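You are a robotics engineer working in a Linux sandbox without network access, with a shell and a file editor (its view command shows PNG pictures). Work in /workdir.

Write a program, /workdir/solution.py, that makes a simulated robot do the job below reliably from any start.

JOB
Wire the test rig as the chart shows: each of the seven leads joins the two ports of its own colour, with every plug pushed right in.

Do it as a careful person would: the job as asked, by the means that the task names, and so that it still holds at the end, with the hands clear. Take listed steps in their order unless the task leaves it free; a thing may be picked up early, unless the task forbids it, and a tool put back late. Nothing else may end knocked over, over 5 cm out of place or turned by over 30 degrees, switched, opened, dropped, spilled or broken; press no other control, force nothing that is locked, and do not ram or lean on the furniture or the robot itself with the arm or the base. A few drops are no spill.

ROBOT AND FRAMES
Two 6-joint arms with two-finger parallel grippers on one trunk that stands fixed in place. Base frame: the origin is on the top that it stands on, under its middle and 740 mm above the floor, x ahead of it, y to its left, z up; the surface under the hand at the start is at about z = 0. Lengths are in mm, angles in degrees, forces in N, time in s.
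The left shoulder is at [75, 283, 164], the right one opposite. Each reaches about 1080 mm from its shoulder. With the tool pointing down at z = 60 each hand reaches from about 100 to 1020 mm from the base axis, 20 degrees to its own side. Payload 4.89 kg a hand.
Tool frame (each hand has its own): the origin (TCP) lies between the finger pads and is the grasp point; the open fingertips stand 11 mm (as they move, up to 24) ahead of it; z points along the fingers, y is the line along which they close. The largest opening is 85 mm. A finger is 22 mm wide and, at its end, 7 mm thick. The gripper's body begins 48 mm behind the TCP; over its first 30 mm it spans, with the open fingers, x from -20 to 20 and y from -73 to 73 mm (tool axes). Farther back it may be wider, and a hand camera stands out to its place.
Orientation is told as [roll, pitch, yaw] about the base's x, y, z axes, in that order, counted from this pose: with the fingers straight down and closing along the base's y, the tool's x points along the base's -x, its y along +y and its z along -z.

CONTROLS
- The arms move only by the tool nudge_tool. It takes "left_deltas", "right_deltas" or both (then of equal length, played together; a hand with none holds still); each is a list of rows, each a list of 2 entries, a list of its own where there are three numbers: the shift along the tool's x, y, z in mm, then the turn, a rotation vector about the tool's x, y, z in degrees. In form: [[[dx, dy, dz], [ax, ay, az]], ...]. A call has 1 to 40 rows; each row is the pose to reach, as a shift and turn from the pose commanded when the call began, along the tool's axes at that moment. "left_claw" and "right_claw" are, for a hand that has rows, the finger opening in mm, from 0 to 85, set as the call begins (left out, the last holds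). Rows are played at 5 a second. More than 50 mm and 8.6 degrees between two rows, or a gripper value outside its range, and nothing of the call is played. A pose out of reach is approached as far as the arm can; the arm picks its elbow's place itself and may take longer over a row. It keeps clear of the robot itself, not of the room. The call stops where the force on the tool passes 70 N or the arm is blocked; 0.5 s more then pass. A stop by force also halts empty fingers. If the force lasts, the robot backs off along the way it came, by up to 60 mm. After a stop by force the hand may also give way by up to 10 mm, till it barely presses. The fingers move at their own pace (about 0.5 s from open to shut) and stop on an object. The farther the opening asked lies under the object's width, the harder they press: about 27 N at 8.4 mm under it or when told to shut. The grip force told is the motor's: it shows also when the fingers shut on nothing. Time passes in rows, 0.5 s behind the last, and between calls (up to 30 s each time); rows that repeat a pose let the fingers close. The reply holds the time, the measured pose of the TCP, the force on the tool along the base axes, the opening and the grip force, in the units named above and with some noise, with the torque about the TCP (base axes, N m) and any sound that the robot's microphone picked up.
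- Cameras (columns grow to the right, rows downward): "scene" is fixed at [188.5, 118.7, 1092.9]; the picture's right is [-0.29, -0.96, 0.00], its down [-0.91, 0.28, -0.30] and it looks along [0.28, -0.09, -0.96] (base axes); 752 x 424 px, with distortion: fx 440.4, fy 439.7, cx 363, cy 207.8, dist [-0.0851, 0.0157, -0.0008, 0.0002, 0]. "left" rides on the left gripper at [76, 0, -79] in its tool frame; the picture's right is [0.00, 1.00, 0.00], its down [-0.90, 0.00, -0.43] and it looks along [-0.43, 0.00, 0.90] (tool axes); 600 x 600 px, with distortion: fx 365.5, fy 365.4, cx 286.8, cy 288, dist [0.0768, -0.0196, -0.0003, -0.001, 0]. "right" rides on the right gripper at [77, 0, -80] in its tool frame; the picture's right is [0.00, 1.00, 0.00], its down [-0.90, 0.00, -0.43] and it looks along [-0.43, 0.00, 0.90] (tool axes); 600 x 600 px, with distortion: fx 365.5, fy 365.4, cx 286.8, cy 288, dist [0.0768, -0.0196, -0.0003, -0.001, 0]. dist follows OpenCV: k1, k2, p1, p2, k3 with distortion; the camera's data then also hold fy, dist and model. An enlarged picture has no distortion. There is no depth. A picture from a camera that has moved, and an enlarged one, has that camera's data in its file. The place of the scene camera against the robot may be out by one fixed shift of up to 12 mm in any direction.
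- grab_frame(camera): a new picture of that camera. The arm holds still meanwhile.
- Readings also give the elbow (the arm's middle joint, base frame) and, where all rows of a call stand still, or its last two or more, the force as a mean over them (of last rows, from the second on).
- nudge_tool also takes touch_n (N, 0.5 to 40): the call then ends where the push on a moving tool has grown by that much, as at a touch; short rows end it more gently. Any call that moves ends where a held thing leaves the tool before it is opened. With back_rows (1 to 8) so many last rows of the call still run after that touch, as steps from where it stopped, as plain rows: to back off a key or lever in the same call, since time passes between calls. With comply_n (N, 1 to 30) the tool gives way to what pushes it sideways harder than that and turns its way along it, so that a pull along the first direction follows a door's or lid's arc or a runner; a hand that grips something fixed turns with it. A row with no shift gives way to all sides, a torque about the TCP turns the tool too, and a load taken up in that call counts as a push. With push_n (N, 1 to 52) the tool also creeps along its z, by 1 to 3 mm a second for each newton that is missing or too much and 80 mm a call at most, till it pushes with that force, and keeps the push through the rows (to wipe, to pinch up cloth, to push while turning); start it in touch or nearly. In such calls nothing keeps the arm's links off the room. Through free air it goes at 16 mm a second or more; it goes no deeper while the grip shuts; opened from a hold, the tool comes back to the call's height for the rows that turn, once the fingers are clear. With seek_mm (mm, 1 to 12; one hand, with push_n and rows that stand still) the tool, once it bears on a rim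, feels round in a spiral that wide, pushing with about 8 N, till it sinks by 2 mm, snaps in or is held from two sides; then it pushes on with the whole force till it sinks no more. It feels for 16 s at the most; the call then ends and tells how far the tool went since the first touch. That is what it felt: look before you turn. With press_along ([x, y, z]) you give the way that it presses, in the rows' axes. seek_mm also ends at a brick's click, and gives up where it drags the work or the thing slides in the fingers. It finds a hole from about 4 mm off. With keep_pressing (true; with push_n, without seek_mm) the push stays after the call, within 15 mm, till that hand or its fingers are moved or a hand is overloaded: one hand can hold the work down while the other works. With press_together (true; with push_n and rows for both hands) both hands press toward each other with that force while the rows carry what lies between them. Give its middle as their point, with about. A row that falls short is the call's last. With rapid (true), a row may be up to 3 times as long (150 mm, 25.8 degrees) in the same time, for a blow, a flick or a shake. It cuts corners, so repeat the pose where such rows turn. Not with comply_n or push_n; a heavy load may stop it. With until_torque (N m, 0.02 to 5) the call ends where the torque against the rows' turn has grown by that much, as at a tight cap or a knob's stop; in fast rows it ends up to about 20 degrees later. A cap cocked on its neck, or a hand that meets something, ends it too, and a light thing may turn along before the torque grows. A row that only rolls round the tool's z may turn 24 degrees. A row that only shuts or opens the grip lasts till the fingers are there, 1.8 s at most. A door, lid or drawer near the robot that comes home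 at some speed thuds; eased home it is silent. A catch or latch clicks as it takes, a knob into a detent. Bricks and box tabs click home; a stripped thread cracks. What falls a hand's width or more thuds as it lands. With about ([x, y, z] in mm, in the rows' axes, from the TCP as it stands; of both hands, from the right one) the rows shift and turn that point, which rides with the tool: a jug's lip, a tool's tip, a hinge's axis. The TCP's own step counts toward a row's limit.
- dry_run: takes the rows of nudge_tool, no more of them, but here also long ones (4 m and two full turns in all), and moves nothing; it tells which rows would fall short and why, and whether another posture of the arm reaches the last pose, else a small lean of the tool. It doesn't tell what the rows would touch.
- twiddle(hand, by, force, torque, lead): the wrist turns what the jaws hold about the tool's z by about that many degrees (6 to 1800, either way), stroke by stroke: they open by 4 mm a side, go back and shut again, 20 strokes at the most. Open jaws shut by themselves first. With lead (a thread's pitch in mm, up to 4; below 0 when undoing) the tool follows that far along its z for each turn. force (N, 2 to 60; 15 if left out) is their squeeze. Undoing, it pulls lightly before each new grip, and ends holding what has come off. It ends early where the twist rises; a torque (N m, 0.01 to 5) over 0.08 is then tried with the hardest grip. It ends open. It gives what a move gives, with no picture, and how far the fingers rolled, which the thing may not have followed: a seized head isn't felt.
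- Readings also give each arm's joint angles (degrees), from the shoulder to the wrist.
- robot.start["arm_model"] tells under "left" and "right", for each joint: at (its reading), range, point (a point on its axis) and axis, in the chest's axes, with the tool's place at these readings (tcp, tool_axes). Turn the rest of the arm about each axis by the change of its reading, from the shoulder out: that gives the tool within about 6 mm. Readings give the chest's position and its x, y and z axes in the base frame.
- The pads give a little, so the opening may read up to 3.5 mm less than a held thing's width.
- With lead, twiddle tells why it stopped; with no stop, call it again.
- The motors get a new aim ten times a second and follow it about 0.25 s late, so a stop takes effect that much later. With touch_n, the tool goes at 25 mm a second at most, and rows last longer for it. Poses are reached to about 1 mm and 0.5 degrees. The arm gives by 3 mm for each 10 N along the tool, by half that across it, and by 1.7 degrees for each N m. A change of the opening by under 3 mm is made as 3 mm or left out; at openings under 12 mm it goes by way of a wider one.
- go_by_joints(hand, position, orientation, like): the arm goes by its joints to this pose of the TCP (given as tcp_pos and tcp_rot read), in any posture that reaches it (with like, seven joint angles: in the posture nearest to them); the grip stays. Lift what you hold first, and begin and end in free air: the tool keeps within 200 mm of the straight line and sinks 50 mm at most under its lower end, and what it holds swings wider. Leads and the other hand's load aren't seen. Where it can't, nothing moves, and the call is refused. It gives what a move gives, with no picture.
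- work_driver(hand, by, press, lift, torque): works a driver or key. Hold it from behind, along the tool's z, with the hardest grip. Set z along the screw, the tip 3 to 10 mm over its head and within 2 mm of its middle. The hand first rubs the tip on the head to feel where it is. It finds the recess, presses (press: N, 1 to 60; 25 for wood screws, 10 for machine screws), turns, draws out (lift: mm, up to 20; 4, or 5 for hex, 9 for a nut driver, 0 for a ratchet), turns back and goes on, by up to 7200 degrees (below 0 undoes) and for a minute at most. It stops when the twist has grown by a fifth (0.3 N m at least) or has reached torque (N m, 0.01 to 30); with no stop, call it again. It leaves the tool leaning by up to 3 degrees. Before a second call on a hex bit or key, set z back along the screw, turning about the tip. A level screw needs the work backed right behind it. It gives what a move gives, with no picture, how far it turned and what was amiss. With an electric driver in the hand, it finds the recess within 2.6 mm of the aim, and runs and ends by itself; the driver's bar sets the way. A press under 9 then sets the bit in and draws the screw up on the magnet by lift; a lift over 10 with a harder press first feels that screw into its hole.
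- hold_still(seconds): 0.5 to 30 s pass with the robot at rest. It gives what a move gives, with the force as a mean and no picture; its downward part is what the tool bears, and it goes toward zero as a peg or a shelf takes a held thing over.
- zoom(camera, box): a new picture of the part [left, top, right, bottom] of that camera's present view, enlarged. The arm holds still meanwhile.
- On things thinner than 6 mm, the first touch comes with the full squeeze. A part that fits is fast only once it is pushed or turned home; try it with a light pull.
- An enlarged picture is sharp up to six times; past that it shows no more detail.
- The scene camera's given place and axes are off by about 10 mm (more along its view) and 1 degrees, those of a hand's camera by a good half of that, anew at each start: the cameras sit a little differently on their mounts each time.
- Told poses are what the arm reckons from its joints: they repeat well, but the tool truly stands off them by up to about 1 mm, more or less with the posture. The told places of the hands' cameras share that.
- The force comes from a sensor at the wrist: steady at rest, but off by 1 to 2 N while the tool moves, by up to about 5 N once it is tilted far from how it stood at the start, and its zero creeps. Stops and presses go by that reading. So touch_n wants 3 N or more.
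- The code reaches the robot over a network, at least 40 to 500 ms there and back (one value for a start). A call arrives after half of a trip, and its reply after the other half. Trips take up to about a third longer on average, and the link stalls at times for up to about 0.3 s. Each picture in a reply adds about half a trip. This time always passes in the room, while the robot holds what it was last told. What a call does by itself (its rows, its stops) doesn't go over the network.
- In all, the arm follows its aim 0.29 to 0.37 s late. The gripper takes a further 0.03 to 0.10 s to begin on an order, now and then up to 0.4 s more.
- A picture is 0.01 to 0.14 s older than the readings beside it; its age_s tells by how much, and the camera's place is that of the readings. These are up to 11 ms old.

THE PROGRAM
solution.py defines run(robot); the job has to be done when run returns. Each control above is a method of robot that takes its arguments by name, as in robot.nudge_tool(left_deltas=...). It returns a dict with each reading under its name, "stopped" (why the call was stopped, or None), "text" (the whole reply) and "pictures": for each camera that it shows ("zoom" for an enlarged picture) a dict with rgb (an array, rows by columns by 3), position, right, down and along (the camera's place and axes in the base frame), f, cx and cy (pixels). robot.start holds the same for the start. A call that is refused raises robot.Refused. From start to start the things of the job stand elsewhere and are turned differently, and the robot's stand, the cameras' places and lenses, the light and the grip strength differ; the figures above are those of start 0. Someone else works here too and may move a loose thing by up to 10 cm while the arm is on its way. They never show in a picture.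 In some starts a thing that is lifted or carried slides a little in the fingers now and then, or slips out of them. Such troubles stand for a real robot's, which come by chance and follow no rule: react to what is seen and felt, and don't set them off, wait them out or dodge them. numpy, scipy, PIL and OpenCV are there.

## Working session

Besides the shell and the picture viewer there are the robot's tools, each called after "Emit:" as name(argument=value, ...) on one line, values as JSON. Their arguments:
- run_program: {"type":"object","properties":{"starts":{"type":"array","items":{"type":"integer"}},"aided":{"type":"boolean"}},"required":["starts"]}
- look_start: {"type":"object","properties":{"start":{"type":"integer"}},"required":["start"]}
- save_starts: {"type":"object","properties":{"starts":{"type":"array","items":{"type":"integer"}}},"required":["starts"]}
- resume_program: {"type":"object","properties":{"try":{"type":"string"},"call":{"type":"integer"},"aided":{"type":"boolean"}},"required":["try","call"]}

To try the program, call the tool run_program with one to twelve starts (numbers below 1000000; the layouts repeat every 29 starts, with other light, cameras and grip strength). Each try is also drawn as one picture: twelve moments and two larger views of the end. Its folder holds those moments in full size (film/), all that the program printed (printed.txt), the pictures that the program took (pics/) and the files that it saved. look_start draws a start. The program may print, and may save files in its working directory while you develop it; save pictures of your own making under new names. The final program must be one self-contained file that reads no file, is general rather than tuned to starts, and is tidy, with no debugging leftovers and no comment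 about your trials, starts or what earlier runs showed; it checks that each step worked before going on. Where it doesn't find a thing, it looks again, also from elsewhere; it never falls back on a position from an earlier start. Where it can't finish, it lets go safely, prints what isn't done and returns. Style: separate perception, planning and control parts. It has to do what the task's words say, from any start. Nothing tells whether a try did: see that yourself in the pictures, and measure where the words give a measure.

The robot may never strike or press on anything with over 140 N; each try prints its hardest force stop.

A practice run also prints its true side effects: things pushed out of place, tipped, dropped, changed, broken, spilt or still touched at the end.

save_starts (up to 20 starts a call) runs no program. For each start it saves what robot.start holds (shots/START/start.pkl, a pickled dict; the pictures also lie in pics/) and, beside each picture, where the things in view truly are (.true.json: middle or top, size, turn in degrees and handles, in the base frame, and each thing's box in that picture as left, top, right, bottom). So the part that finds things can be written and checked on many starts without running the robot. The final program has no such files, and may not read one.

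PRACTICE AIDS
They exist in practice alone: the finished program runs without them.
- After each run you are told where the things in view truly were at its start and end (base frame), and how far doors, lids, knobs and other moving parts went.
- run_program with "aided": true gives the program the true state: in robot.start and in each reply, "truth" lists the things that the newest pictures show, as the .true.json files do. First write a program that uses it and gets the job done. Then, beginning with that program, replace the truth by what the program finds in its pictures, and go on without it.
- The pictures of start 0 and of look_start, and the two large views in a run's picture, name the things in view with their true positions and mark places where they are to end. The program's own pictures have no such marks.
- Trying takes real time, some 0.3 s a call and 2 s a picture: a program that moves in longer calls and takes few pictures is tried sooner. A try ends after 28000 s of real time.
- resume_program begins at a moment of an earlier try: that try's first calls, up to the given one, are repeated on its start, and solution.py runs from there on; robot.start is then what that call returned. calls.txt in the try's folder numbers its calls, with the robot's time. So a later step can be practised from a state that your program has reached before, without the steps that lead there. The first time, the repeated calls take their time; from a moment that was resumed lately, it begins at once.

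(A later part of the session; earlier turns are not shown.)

View /workdir/v/a.png

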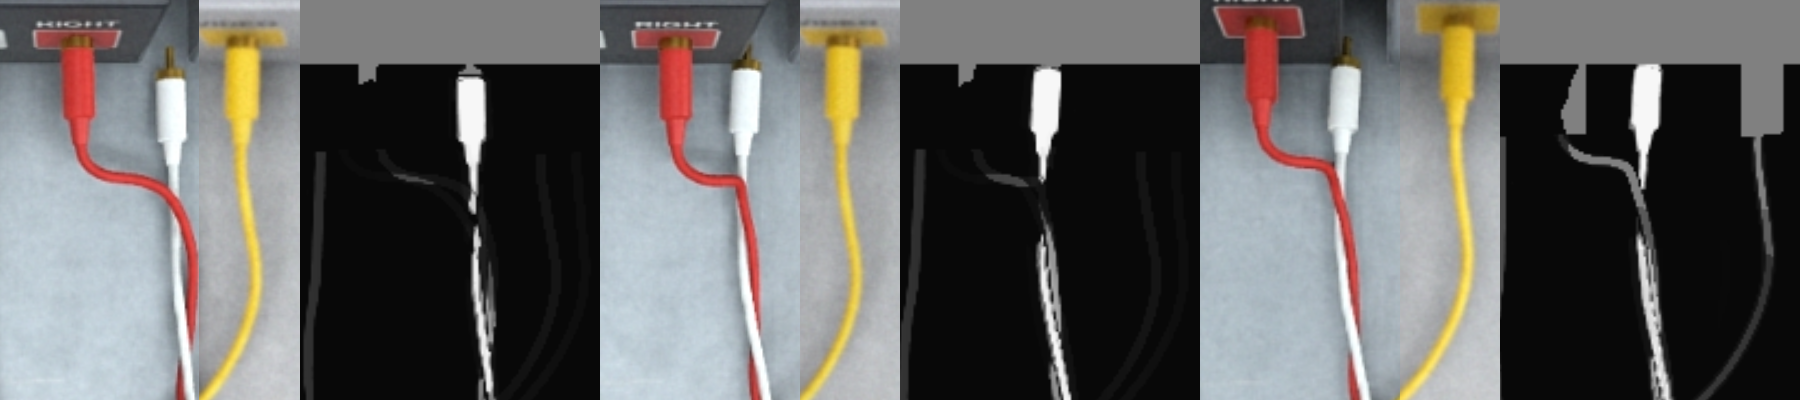

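```bash
cd /workdir && wc -l src/*.py && cat src/10_base.py src/20_view.py
```

```text
  110 src/10_base.py
  195 src/20_view.py
  218 src/30_table.py
  134 src/35_fit.py
  131 src/40_room.py
  155 src/50_plan.py
  144 src/60_control.py
  221 src/65_handle.py
   67 src/70_ports.py
  124 src/80_work.py
   15 src/90_run.py
 1514 total
"""Wire the test rig: push both plugs of each lead into the two ports of its colour.

Lengths are in mm, angles in degrees and forces in N; places are in the base frame.
"""
from dataclasses import dataclass, field, replace

import cv2
import numpy as np
from scipy import ndimage
from scipy.optimize import least_squares
from scipy.spatial.transform import Rotation


# =============================================================================
# The parts, the hand, and geometry
# =============================================================================

@dataclass(frozen=True)
class Kind:
    """A kind of plug: a boot, a body and a pin, one behind the other."""
    width: float
    height: float
    pin_width: float
    pin_height: float
    pin_length: float
    collar: float = 0.0             # length of the metal ring that ends the body
    dent: float = 0.0               # how much of each side is hidden in the pads

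    @property
    def flat(self):
        return self.width > self.height

    @property
    def held(self):
        return replace(self, dent=0.5 if self.flat else 0.4)


PHONO = Kind(11.3, 11.3, 3.0, 3.0, 9.2, collar=4.0)
KINDS = {
    "purple": Kind(16.0, 9.0, 12.0, 4.5, 8.0),
    "black": Kind(10.0, 10.0, 5.3, 5.3, 8.5),
    "yellow": PHONO,
    "white": PHONO,
    "red": PHONO,
    "blue": Kind(20.0, 10.0, 14.0, 4.5, 8.0),
    "green": Kind(9.0, 9.0, 3.2, 3.2, 13.5),
}
BODY, BOOT, CORD = 28.7, 9.2, 4.0   # body length, boot length, cord thickness
BOOT_WIDTHS = (5.2, 7.6)            # at the cord and at the body
PATCH = (28.0, 24.0)                # the coloured patch round a port
PORT_HEIGHT = 42.0                  # above the table
HUES = {"red": 5, "yellow": 50, "green": 130, "blue": 220, "purple": 275}

SERVES = {"left": ("purple", "black", "yellow", "white"), "right": ("red", "blue", "green")}
OUTWARD = {"left": 1.0, "right": -1.0}
FINGER_TIP = 24.0                   # ahead of the TCP, at small openings
FINGER_HALF = 11.0                  # half a finger's width
FINGER_THICK = 7.0
LENS = np.array([77.0, 0.0, -80.0])           # the hand camera, in the tool frame
LENS_AXIS = np.array([-0.43, 0.0, 0.903])

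ARM_FOOT = np.array([60.0, 420.0, 164.0])     # the left arm's first joint, at shoulder height
UPPER_ARM, FOREARM = 425.0, 392.0
WRIST = (127.0, 100.0, 242.0)       # the links from the forearm's end to the TCP
TOOL_OFFSET = 134.0                 # of the tool from the first joint's plane, toward the other arm
HOME_LANE = ARM_FOOT[1] - TOOL_OFFSET         # at this y the arm takes up the least room sideways
LEAST_SPAN = 159.0                  # from the shoulder to the forearm's end, with the elbow fully bent
SIDE_ROOM = 208.0                   # free beyond the outermost ports, up to the wall and the rack
RIG_LENGTH = 773.0                  # between its outermost ports
RIG_HEIGHTS = (132.0, 162.0, 102.0)           # the speaker, the monitor, and the other devices,
RIG_STEPS = (45.0, 166.0)                     # which meet this far from the rightmost port

LOW, SLIDE, HIGH = 10.0, 17.0, 58.0           # lifts that clear lying cords, lying plugs, and seated plugs
DEEPER = 8.0                        # a grip that much deeper than one on the table slips less

AHEAD, LEFT, UP = np.eye(3)


def from_rpy(rpy):
    """The tool's axes for a reading of roll, pitch and yaw."""
    return Rotation.from_euler("xyz", rpy, degrees=True).as_matrix() @ np.diag([-1.0, 1.0, -1.0])


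def attitude(tilt=0.0, yaw=0.0, roll=0.0):
    """Tool axes with the fingers pointing down and, by tilt, ahead along yaw."""
    return from_rpy([roll, -tilt, yaw])


def turn(rotvec):
    return Rotation.from_rotvec(rotvec, degrees=True).as_matrix()


def turn_between(axes, other):
    """The rotation vector, in the first frame, that leads to the second."""
    return Rotation.from_matrix(axes.T @ other).as_rotvec(degrees=True)


def heading(yaw):
    yaw = np.radians(yaw)
    return np.stack([np.cos(yaw), np.sin(yaw), np.zeros_like(yaw)], -1)


def wrap(angle):
    return (angle + 180.0) % 360.0 - 180.0


def ramp(value, low, high):
    return np.clip((value - low) / (high - low), 0.0, 1.0)


# =============================================================================
# Perception: cameras and ports
# =============================================================================

class View:
    """A picture with the pose of its camera, corrected for how the camera sits on its mount."""

    def __init__(self, picture, mount, fingers=()):
        self.rgb = picture["rgb"]
        self.fingers = fingers
        self.told_place = np.array(picture["position"], float)
        told = np.array([picture["right"], picture["down"], picture["along"]], float).T
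        self.told_axes = Rotation.from_matrix(told).as_matrix()
        self.focal = np.array([picture["f"], picture.get("fy", picture["f"])], float)
        self.centre = np.array([picture["cx"], picture["cy"]], float) - 0.5
        self.dist = picture.get("dist", np.zeros(5))
        self.remount(mount)

    def remount(self, mount):
        self.place = self.told_place + self.told_axes @ mount[:3]
        self.axes = self.told_axes @ turn(mount[3:])

    def project(self, points):
        local = (np.asarray(points, float) - self.place) @ self.axes
        depth = np.maximum(local[..., 2], 1.0)
        x, y = local[..., 0] / depth, local[..., 1] / depth
        k1, k2, p1, p2, k3 = self.dist
        r2 = np.minimum(x * x + y * y, 2.0)
        gain = 1 + r2 * (k1 + r2 * (k2 + r2 * k3))
        bent = np.stack([x * gain + 2 * p1 * x * y + p2 * (r2 + 2 * x * x),
                         y * gain + 2 * p2 * x * y + p1 * (r2 + 2 * y * y)], -1)
        return bent * self.focal + self.centre

    def sample(self, grid):
        """The colours at a two-dimensional grid of points, and which of them are in the picture."""
        pixels = self.project(grid).astype(np.float32)
        inside = np.all((pixels >= 1) & (pixels <= np.array(self.rgb.shape[1::-1]) - 2), -1)
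        colours = cv2.remap(self.rgb, pixels, None, cv2.INTER_LINEAR, borderMode=cv2.BORDER_REPLICATE)
        return colours.astype(np.float32), inside

    def behind(self, solids, grid):
        """Which points of a grid are hidden by the solids, each of which is given by its corners."""
        mask = np.zeros(self.rgb.shape[:2], np.uint8)
        for corners in solids:
            cv2.fillConvexPoly(mask, cv2.convexHull(self.project(corners).astype(np.int32)), 1)
        return cv2.remap(mask, self.project(grid).astype(np.float32), None, cv2.INTER_NEAREST) > 0


def plane_grid(origin, down, across, rows, columns):
    """Points of a plane: rows are offsets along down, columns offsets along across."""
    return (np.asarray(origin, float) + np.multiply.outer(rows, down)[:, None]
            + np.multiply.outer(columns, across)[None, :])


def steps(half, step):
    count = int(round(half / step))
    return np.arange(-count, count + 1) * step


def peak_offset(before, at, after):
    """Where a parabola through three neighbouring values has its top, in steps from the middle."""
    return float(np.clip(0.5 * (before - after) / min(before - 2 * at + after, -1e-9), -1, 1))


def hue_and_saturation(rgb):
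    hsv = cv2.cvtColor(np.asarray(rgb, np.float32).reshape(-1, 1, 3), cv2.COLOR_RGB2HSV)
    return hsv[:, 0, 0].reshape(rgb.shape[:-1]), hsv[:, 0, 1].reshape(rgb.shape[:-1])


def framed_holes(view, face_x):
    """Points of the upright plane at face_x that look like a rectangle with a hole in its middle."""
    step = 0.5
    grid = plane_grid([face_x, view.place[1], PORT_HEIGHT], UP, LEFT, steps(40, step), steps(300, step))
    image, inside = view.sample(grid)
    image = np.sqrt(cv2.GaussianBlur(image, (0, 0), 1.0))
    inside = cv2.erode(inside.astype(np.uint8), np.ones((7, 7))) > 0
    upright = np.linalg.norm(cv2.Sobel(image, -1, 1, 0), axis=2) * inside
    level = np.linalg.norm(cv2.Sobel(image, -1, 0, 1), axis=2) * inside
    hole = 2 * cv2.blur(np.hypot(upright, level), (17, 17))
    side_edges = cv2.dilate(np.maximum(upright - level, 0), np.ones((1, 5)))
    top_edges = cv2.dilate(np.maximum(level - upright, 0), np.ones((5, 1)))
    best = np.zeros(hole.shape, np.float32)
    for scale in 1.08 ** np.arange(-3, 4):
        a, b = (int(round(scale * size / 2 / step)) for size in PATCH)
        sides = cv2.erode(side_edges, np.ones((int(1.3 * b) | 1, 1)))
        tops = cv2.erode(top_edges, np.ones((1, int(1.3 * a) | 1)))
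        score = np.min([np.roll(sides, a, 1), np.roll(sides, -a, 1),
                        np.roll(tops, b, 0), np.roll(tops, -b, 0), hole], 0)
        best = np.maximum(best, cv2.GaussianBlur(score, (0, 0), 1.5))
    return grid[(best == ndimage.maximum_filter(best, 49)) & (best > 1.0)]


def symmetry_centre(view, point):
    """The centre of the point-symmetric pattern near a point of the panel, and how symmetric it is."""
    step = 0.2
    point = np.array(point, float)
    for reach in (15, 4, 4):
        image, inside = view.sample(plane_grid(point, UP, LEFT, steps(14.5, step), steps(17, step)))
        image = cv2.GaussianBlur(image, (0, 0), 1) - cv2.GaussianBlur(image, (0, 0), 8)
        turned = np.ascontiguousarray(image[::-1, ::-1][reach:-reach, reach:-reach])
        match = cv2.matchTemplate(image, turned, cv2.TM_CCOEFF_NORMED)
        row, column = np.add(np.unravel_index(match[1:-1, 1:-1].argmax(), (2 * reach - 1,) * 2), 1)
        point[1] += (column - reach + peak_offset(*match[row, column - 1:column + 2])) * step / 2
        point[2] += (row - reach + peak_offset(*match[row - 1:row + 2, column])) * step / 2
    return point, match.max() * inside.all()


def patch_colour(view, point):
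    """The name of the colour above and below a port's hole."""
    rows = np.array([-8.0, -7.0, -6.0, 6.0, 7.0, 8.0])
    colours, _ = view.sample(plane_grid(point, UP, LEFT, rows, steps(9, 1.0)))
    table = np.median(view.rgb[:len(view.rgb) // 3].reshape(-1, 3), 0) + 1.0
    colour = np.median(colours.reshape(-1, 3), 0) / table
    hue, saturation = hue_and_saturation(colour)
    if saturation > 0.35:
        return min(HUES, key=lambda name: abs(wrap(hue - HUES[name])))
    return "white" if colour.mean() > 0.6 else "black"


def ports_in(view, face_x):
    """The colours and centres of the ports that a picture shows, if the rig's face is at face_x."""
    centres = [symmetry_centre(view, guess) for guess in framed_holes(view, face_x)]
    return [(patch_colour(view, point), point) for point, symmetry in centres if symmetry > 0.8]


@dataclass(eq=False)
class Port:
    colour: str
    place: np.ndarray
    sightings: list = field(default_factory=list)       # pairs of a view and a pixel

    @property
    def kind(self):
        return KINDS[self.colour]


class PortMap:
    """The ports as one hand's camera sees them, solved together with that camera's mount."""

    def __init__(self):
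        self.face_x = None
        self.mount = np.zeros(6)
        self.views = []
        self.ports = []

    def add(self, view):
        self.views.append(view)
        faces = [self.face_x] if self.ports else view.place[0] + 100.0 * 1.12 ** np.arange(13)
        for colour, point in max((ports_in(view, face_x) for face_x in faces), key=len):
            known = [p for p in self.ports if p.colour == colour and abs(p.place[1] - point[1]) < 45]
            if not known:
                known = [Port(colour, point)]
                self.ports += known
            known[0].sightings.append((view, view.project(point)))
        if self.ports:
            self.solve()

    def solve(self):
        seen = {view: [] for view in self.views}
        for index, port in enumerate(self.ports):
            for view, pixel in port.sightings:
                seen[view].append((index, *pixel))
        seen = {view: np.array(rows) for view, rows in seen.items() if rows}

        def errors(unknowns):
            mount, places = unknowns[:6], unknowns[6:].reshape(-1, 3)
            parts = [mount / [8, 8, 12, 1, 1, 1], (places[:, 0] - places[:, 0].mean()) / 20,
                     [(places[:, 2].mean() - PORT_HEIGHT) / 10]]
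            for view, rows in seen.items():
                view.remount(mount)
                parts.append((view.project(places[rows[:, 0].astype(int)]) - rows[:, 1:]).ravel() / 0.4)
            return np.concatenate(parts)

        start = np.concatenate([self.mount] + [port.place for port in self.ports])
        result = least_squares(errors, start, loss="soft_l1", f_scale=2.0, x_scale="jac", max_nfev=60)
        self.mount = result.x[:6]
        for port, place in zip(self.ports, result.x[6:].reshape(-1, 3)):
            port.place = place
        self.face_x = float(np.median([port.place[0] for port in self.ports]))
        self.error = float(np.sqrt(np.mean(result.fun[7 + len(self.ports):] ** 2))) * 0.4

    def of_colour(self, colour):
        """The two ports of a colour that were seen most often, the left one first."""
        ports = sorted((p for p in self.ports if p.colour == colour), key=lambda p: -len(p.sightings))
        return sorted(ports[:2], key=lambda p: -p.place[1])

    def lacks(self, colours, sightings):
        """The colours that don't have two ports which were seen so often."""
        return [colour for colour in colours
                if sum(len(port.sightings) >= sightings for port in self.of_colour(colour)) < 2]

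    def table_z(self):
        return float(np.median([port.place[2] for port in self.ports])) - PORT_HEIGHT
```

```bash
cd /workdir && cat src/30_table.py src/35_fit.py
```

```text
# =============================================================================
# Perception: the leads on the table
# =============================================================================

@dataclass(eq=False)
class Plug:
    """A plug: the middle of its body's front end, and the direction in which it points."""
    colour: str
    front: np.ndarray
    yaw: float
    score: float = 1.0

    @property
    def kind(self):
        return KINDS[self.colour]

    @property
    def middle(self):
        return self.at(-BODY / 2)

    def at(self, ahead):
        return self.front + ahead * heading(self.yaw)

    def corners(self):
        """A box round the plug, wide enough to cover its blurred picture."""
        kind = self.kind
        return np.array([self.at(along) + side * (kind.width / 2 + 2.5) * heading(self.yaw + 90.0) + up * UP
                         for along in (-BODY - BOOT, kind.pin_length + 2.0) for side in (-1, 1)
                         for up in (-0.4 * kind.height, 0.5 * kind.height)])


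def disc(radius):
    return cv2.getStructuringElement(cv2.MORPH_ELLIPSE, (2 * radius + 1,) * 2)


def blobs(strength, low, high, edge=0.35):
    """The patches whose peak strength lies above low to high, each out to where it has faded."""
    peak = cv2.dilate(strength.astype(np.float32), disc(3)) + 1e-6
    return ramp(strength / peak, edge, edge + 0.3) * ramp(peak, low, high)


def lead_colours(image, valid):
    """How much each cell of a top view looks like each lead, going by the table's colour round it."""
    rows, columns = image.shape[:2]
    nearest = ndimage.distance_transform_edt(~valid, return_distances=False, return_indices=True)
    filled = np.where(valid[..., None], image, cv2.blur(image, (9, 9))[tuple(nearest)])
    padded = np.pad(filled.astype(np.uint8), ((30, 30), (30, 30), (0, 0)), mode="reflect")
    table = cv2.medianBlur(padded, 61)[30:30 + rows, 30:30 + columns].astype(np.float32) + 4.0
    ratio = (cv2.GaussianBlur(image, (0, 0), 0.5) + 4.0) / table
    hue, saturation = hue_and_saturation(ratio)
    chroma = saturation * np.sqrt(ratio.max(2))
    nearest_hue = np.abs(wrap(hue[..., None] - np.array(list(HUES.values())))).argmin(2)
    shares = {name: blobs(chroma * (nearest_hue == index), 0.19, 0.27) for index, name in enumerate(HUES)}
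    grey = 1.0 - np.minimum(sum(shares.values()), 1.0)
    light = ratio.mean(2)
    headroom = np.clip(256.0 / table.mean(2) - 1.0, 0.06, 0.3)
    shine = grey * np.maximum(light - 1.0, 0.0) / headroom
    crisp = (shine > 0.5) * (light - cv2.GaussianBlur(light, (0, 0), 2.0)) / headroom
    shares["white"] = blobs(shine, 0.55, 0.75, 0.2) * ramp(cv2.dilate(crisp, disc(5)), 0.15, 0.25)
    dark = grey * (1.0 - light)
    shares["black"] = cv2.morphologyEx(ramp(dark, 0.38, 0.52) * ramp(cv2.dilate(dark, disc(5)), 0.56, 0.64),
                                       cv2.MORPH_CLOSE, disc(2))
    return {name: (share * valid).astype(np.float32) for name, share in shares.items()}


def plug_template(kind):
    """Weights over a plug's surroundings, in mm cells: plus on its colour, minus where that ends."""
    width = kind.width
    along, across = np.meshgrid(np.arange(-48.0, 22.0), np.abs(steps(width / 2 + 4.0, 1.0)), indexing="ij")
    body = (along > -BODY) & (along < -kind.collar)
    behind = along < -BODY
    regions = ((1.0, body & (across < 2.5)),
               (2.0, body & (across > 2.5) & (across < width / 2 - 0.2)),
               (0.5, behind & (across < 2.5)),
               (-1.0, body & (across > width / 2 + 0.2)),
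               (-0.7, behind & (across > 3.5) & (across < width / 2 + 1)),
               (-0.7, (along > 0) & (along < 6) & (across > 2.5) & (across < width / 2 + 1)),
               (-0.7, (along > kind.pin_length + 1) & (across < 2.5)))
    weights = sum(weight * region / region.sum() for weight, region in regions)
    return (weights / np.abs(weights).sum()).astype(np.float32)


@dataclass
class Layer:
    """Values over a level plane, in cells of a millimetre."""
    origin: np.ndarray
    cells: np.ndarray

    def read(self, points):
        """The values at a two-dimensional grid of points."""
        cells = (points[..., 1::-1] - self.origin[1::-1]).astype(np.float32)
        return cv2.remap(self.cells, cells, None, cv2.INTER_LINEAR)

    def blurred(self, sigma):
        return Layer(self.origin, cv2.GaussianBlur(self.cells, (0, 0), sigma))

    def total(self, points, yaw, along, across):
        """For each of the points, the sum over the cells at these offsets from it."""
        offsets = plane_grid(np.zeros(3), heading(yaw), heading(yaw + 90.0), along, across).reshape(1, -1, 3)
        return self.read(np.reshape(points, (-1, 1, 3)) + offsets).sum(1)


@dataclass
class Surroundings:
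    """Where there may be something near a plug."""
    lying: Layer
    hanging: Layer
    foreign: Layer                  # at any height, and not of the plug's own lead


class Table:
    """The leads in front of the rig, as seen in pictures from above."""

    BITS = {name: 1 << index for index, name in enumerate(KINDS)}
    ANY_LEAD, SEEN, BARE, BESIDE = 127, 128, 256, 512

    def __init__(self, views, corner, far_corner, filled):
        seated = [Plug(port.colour, port.place, 0.0).corners() for port in filled]
        self.origin = np.array([*corner, 4.0])
        counts = np.subtract(far_corner, corner).astype(int)
        grid = plane_grid(self.origin, AHEAD, LEFT, *map(np.arange, counts))
        sums, weights = np.zeros((2, len(KINDS), *counts), np.float32)
        self.marks = []             # for each picture, its camera's place and the bits of each cell
        for view in views:
            image, inside = view.sample(grid)
            valid = inside & ~view.behind(view.fingers, grid)
            if not valid.any():
                continue
            part = ndimage.find_objects(valid.astype(np.uint8))[0]
            shares = lead_colours(image[part], valid[part])
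            bare = 1.0 - np.minimum(sum(shares.values()), 1.0)
            weight = np.exp(-np.sum((grid[part] - view.place)[..., :2] ** 2, 2) / 130.0 ** 2)
            weight *= valid[part] & ~view.behind(seated, grid[part])
            bits = np.zeros(counts, np.uint16)
            for index, name in enumerate(KINDS):
                sums[index][part] += weight * (shares[name] - bare)
                weights[index][part] += weight * np.maximum(shares[name] + bare, 0.1)
                bits[part] |= cv2.dilate((shares[name] > 0.35).astype(np.uint16), disc(1)) * self.BITS[name]
            bits = np.where(bits, bits, self.BARE) | self.SEEN | self.BESIDE
            self.marks.append((view.place, (bits * valid).astype(np.uint16)))
        # Plus one for the colour, minus one for the bare table, zero where something may cover it.
        self.evidence = {name: Layer(self.origin, cells) for name, cells in zip(KINDS, sums / (weights + 1e-6))}

    def match(self, colour, middle, yaws, reach):
        """The plug that fits best with its body near a point."""
        kind = KINDS[colour]
        template = plug_template(kind)
        along = np.arange(-48.0 - reach, 22.0 + reach) + BODY / 2
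        across = steps(template.shape[1] // 2 + reach, 1.0)
        fits = np.array([cv2.matchTemplate(
            self.evidence[colour].read(plane_grid(middle, heading(yaw), heading(yaw + 90.0), along, across)),
            template, cv2.TM_CCORR) for yaw in yaws])
        i, j, k = np.add(np.unravel_index(fits[1:-1, 1:-1, 1:-1].argmax(), np.subtract(fits.shape, 2)), 1)
        yaw = yaws[i] + (yaws[1] - yaws[0]) * peak_offset(*fits[i - 1:i + 2, j, k])
        front = (middle + (j - reach + BODY / 2 + peak_offset(*fits[i, j - 1:j + 2, k])) * heading(yaw)
                 + (k - reach + peak_offset(*fits[i, j, k - 1:k + 2])) * heading(yaw + 90.0))
        return Plug(colour, np.array([*front[:2], kind.height / 2]), float(wrap(yaw)), float(fits[i, j, k]))

    def plugs(self, colour):
        """What may be loose plugs of a colour, the clearest first."""
        thick = cv2.GaussianBlur(np.maximum(self.evidence[colour].cells, 0.0), (0, 0), 4.0)
        rows, columns = np.nonzero((thick == ndimage.maximum_filter(thick, 17)) & (thick > 0.36))
        found = []
        for i in np.argsort(-thick[rows, columns])[:12]:
            rough = self.match(colour, self.origin + [rows[i], columns[i], 0.0], steps(190, 10.0), 11)
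            found.append(self.match(colour, rough.middle, rough.yaw + steps(10, 2.0), 4))
        plugs = []
        for plug in sorted(found, key=lambda plug: -plug.score):
            if plug.score > 0.35 and all(np.linalg.norm(plug.middle - other.middle) > 10 for other in plugs):
                plugs.append(plug)
        return plugs

    def trace_cord(self, plug, length, step=4.0):
        """Points along the cord behind a plug, each with the direction that leads to the plug."""
        evidence = self.evidence[plug.colour].blurred(1.0)
        point, yaw, trace = plug.at(-BODY - BOOT), plug.yaw, []
        bends = steps(30, 3.0)
        for _ in range(int(length / step)):
            rays = point - heading(yaw + bends)[:, None] * np.arange(2.0, 15.0, 2.0)[None, :, None]
            fits = evidence.read(rays).mean(1)
            best = np.argmax(fits - 0.2 * (bends / 30) ** 2)
            if fits[best] < -0.3:
                break
            yaw += bends[best]
            point = point - step * heading(yaw)
            trace.append((np.array([*point[:2], CORD / 2]), yaw))
        return trace

    def marks_round(self, plug):
        """The pictures' marks, with the plug's outline struck out of BESIDE."""
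        corners = plug.corners()
        for place, bits in self.marks:
            on_plane = place + (corners - place) * (self.origin[2] - place[2]) / (corners[:, 2:] - place[2])
            outline = cv2.convexHull(np.rint(on_plane - self.origin)[:, 1::-1].astype(np.int32))
            yield place, bits & cv2.fillConvexPoly(np.full(bits.shape, 1023, np.uint16), outline, 1023 - self.BESIDE)

    def surroundings(self, plug, radius=170):
        """Carve out, height by height, all the room through which some picture shows the bare table."""
        marks = list(self.marks_round(plug))
        origin, size = plug.middle - radius, (2 * radius, 2 * radius)
        lying, hanging, foreign = np.zeros((3, *size), bool)
        for height in np.arange(2.0, PORT_HEIGHT + 5.0, 2.0):
            once, twice = np.zeros((2, *size), np.uint16)
            for place, bits in marks:
                scale = (place[2] - self.origin[2]) / (place[2] - height)
                x, y, _ = place + (origin - place) * scale - self.origin
                bits = cv2.warpAffine(bits, np.array([[scale, 0, y], [0, scale, x]]), size,
                                      flags=cv2.INTER_NEAREST | cv2.WARP_INVERSE_MAP)
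                twice |= once & bits
                once |= bits
            leads = np.where(twice & self.SEEN, twice, once) & self.ANY_LEAD
            leads[(once & self.BARE > 0) | (once & self.BESIDE == 0)] = 0
            unseen = once & self.SEEN == 0
            (lying if height < SLIDE - 2.0 else hanging)[unseen | (leads > 0)] = True
            foreign |= unseen | (leads | self.BITS[plug.colour] != self.BITS[plug.colour])
        return Surroundings(*(Layer(origin, cells.astype(np.float32)) for cells in (lying, hanging, foreign)))


# =============================================================================
# Perception: a plug from close by
# =============================================================================

SURE, CLEAR = 0.34, 0.5              # qualities of a fit that shows a plug, and of one that needs no second try


def plug_parts(kind):
    """Cord, boot, body, collar and pin in the plug's own frame, each as sections from a rear rim on."""
    def section(x, width, height, rounding=None):
        angles = np.radians(np.arange(0, 360, 15) + 7.5)
        circle, half = np.column_stack([np.cos(angles), np.sin(angles)]), np.array([width, height]) / 2
        rim = circle * half if rounding is None else np.sign(circle) * (half - rounding) + rounding * circle
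        limit = kind.width / 2 - kind.dent
        return np.column_stack([np.full(len(rim), x), np.clip(rim[:, 0], -limit, limit), rim[:, 1]])

    rear, bevel = -BODY - BOOT, 0.9
    body = [section(x, kind.width - inset, kind.height - inset, 1.2 if kind.flat else None) for x, inset in
            ((bevel - BODY, 0.0), (-BODY, 2 * bevel), (-kind.collar - bevel, 0.0), (-kind.collar, 2 * bevel))]
    collar = [section(x, kind.width - 0.7, kind.height - 0.7) for x in (-kind.collar, 0.0)]
    pin = [section(x, kind.pin_width - inset, kind.pin_height - inset, 0.3 if kind.flat else None)
           for x, inset in ((0.0, 0.0), (kind.pin_length - bevel, 0.0), (kind.pin_length, bevel))]
    return ([[section(x, CORD, CORD) for x in (rear - 25.0, rear)],
             [section(x, size, size) for x, size in zip((rear, -BODY), BOOT_WIDTHS)], body]
            + [collar] * bool(kind.collar) + [pin])


def plug_edges(view, kind, front, axes):
    """Points on the plug's edges as seen from behind, in its own frame, with their normals in the picture."""
    points, normals, nearer = [], [], []
    for sections in plug_parts(kind):
        for corners in (sections[0], np.vstack(sections)):
            pixels = view.project(front + corners @ axes.T).astype(np.float32)
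            order = cv2.convexHull(pixels, returnPoints=False)[:, 0]
            ends = np.r_[order, order[0]]
            lengths = np.linalg.norm(np.diff(corners[ends], axis=0), axis=1)
            tangents = np.diff(pixels[ends], axis=0)
            tangents /= np.linalg.norm(tangents, axis=1, keepdims=True) + 1e-9
            run = np.r_[0.0, np.cumsum(np.minimum(lengths, 12.0))]
            for distance in np.arange(0.2, run[-1], 0.6) if nearer else []:
                k = np.searchsorted(run, distance) - 1
                share = (distance - run[k]) / (run[k + 1] - run[k])
                pixel = (1 - share) * pixels[ends[k]] + share * pixels[ends[k + 1]]
                if all(cv2.pointPolygonTest(hull, tuple(map(float, pixel)), True) < -2 for hull in nearer):
                    points.append((1 - share) * corners[ends[k]] + share * corners[ends[k + 1]])
                    normals.append([tangents[k, 1], -tangents[k, 0]])
        nearer.append(pixels[order])
    return np.array(points), np.array(normals)


def nudged(front, axes, change):
    """A plug's pose after a shift along its axes, then a pitch and a yaw about its body's middle."""
    turned = axes @ turn([0.0, *change[3:]])
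    return front + axes @ change[:3] + (turned - axes)[:, 0] * BODY / 2, turned


def fit_plug(view, kind, front, axes, spread):
    """The pose near the given one that lays the plug's edges onto the picture's, and how well it does."""
    image = cv2.GaussianBlur(np.log(view.rgb.astype(np.float32) + 20.0), (0, 0), 1.5)
    slopes = [cv2.Sobel(image, -1, *order) / 8 for order in ((1, 0), (0, 1))]
    scale = view.focal[0] / np.linalg.norm(front - view.place)
    offsets = steps(10.0, 0.05)
    random = np.random.default_rng(0)
    spread, total = np.array(spread, float), np.zeros(5)
    for narrowing in (1.0, 0.25):
        points, normals = plug_edges(view, kind, *nudged(front, axes, total))

        def pixels_after(change):
            place, turned = nudged(front, axes, total + change)
            return view.project(place + points @ turned.T)

        pixels = pixels_after(np.zeros(5))
        rates = np.array([np.sum((pixels_after(unit) - pixels) * normals, 1) for unit in np.eye(5)]) / scale
        lines = (pixels[:, None] + scale * offsets[None, :, None] * normals[:, None]).astype(np.float32)
        along_x, along_y = (cv2.remap(slope, lines, None, cv2.INTER_LINEAR) for slope in slopes)
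        edges = np.linalg.norm(along_x * normals[:, None, :1] + along_y * normals[:, None, 1:], axis=2) * scale
        edges = edges / (edges + 0.5)
        best, reach = np.zeros(5), spread * narrowing
        for blur, count in ((8, 6000), (5, 2000), (3, 1000), (2, 1000), (1, 1000), (1, 1000)):
            smooth = ndimage.gaussian_filter1d(edges, max(blur * narrowing, 1.0), axis=1)
            changes = best + reach * random.standard_normal((count, 5))
            cells = np.clip(np.rint(changes @ rates / 0.05).astype(int) + len(offsets) // 2, 0, len(offsets) - 1)
            fits = smooth[np.arange(len(points)), cells].mean(1)
            scores = fits - 0.004 * np.sum(((total + changes) / spread) ** 2, 1)
            best, quality = changes[scores.argmax()], fits[scores.argmax()]
            reach = np.minimum(reach, [1.0, 1.0, 1.0, 3.0, 3.0]) / 2
        total = total + best
    return (*nudged(front, axes, total), float(quality))


def fit_lying_plug(view, kind, front, axes, spread, table_z):
    """As fit_plug, for a plug that rests on the table with its lowest part."""
    undersides = np.array([(-BODY, 0.0, -kind.height / 2), (0.0, 0.0, -kind.height / 2),
                           (kind.pin_length, 0.0, -kind.pin_height / 2)])
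    for narrowing in (1.0, 0.3):
        front, axes, quality = fit_plug(view, kind, front, axes, np.multiply(spread, narrowing))
        ray = front - view.place
        front = front + ray * (table_z - front[2] - np.min(undersides @ axes[2])) / ray[2]
    return front, axes, quality


def find_lying_plug(view, plug, table_z):
    """Fit a plug that was seen from above. It may have been pushed since, and a cord may hold one end up."""
    def fit(yaw, pitch, reach):
        axes = turn((plug.yaw + yaw) * UP) @ turn(-pitch * LEFT)
        front = plug.front + max(BODY * axes[2, 0], 0.0) * UP
        return fit_lying_plug(view, plug.kind, front, axes, (reach, reach, 0.05, 1.3 * reach, 2.0 * reach), table_z)

    fits = [fit(0.0, 0.0, 2.0)]
    if fits[0][2] < CLEAR:
        fits += [fit(yaw, pitch, 4.0) for yaw in (-18.0, 0.0, 18.0) for pitch in (10.0, 0.0, -11.0, -22.0)]
    return max(fits, key=lambda fit: fit[2])


def boot_shows(view, front, axes):
    """Whether the boot of a fitted plug stands out from what is on both sides of it."""
    colours, _ = view.sample(plane_grid(front, axes[:, 1], axes[:, 0], np.array([-7.0, -1.2, 1.2, 7.0]),
                                        -BODY - np.arange(3.0, BOOT, 0.5)))
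    right, *middle, left = np.log(colours.mean(1) + 20.0)
    return min(np.abs(side - np.mean(middle, 0)).max() for side in (left, right)) > 0.08


def fit_plug_in_port(view, port):
    """The front and the axes of the plug that is all or part of the way into a port, if there is one."""
    body = replace(port.kind, pin_length=1.0)
    fits = []
    for share, droop in ((0.0, 0.0), (0.3, 0.0), (0.35, 5.0), (0.6, 2.0), (0.85, 6.0)):
        axes = turn(-droop * LEFT)
        front = port.place - share * port.kind.pin_length * axes[:, 0]
        fits.append(fit_plug(view, body, front, axes, (1.2, 0.5, 0.1 + share / 2, 0.5 + 4 * share, 1.5 + 3 * share)))
    front, axes, quality = max(fits, key=lambda fit: fit[2])
    return (front, axes) if quality > CLEAR or (quality > SURE and boot_shows(view, front, axes)) else None
```

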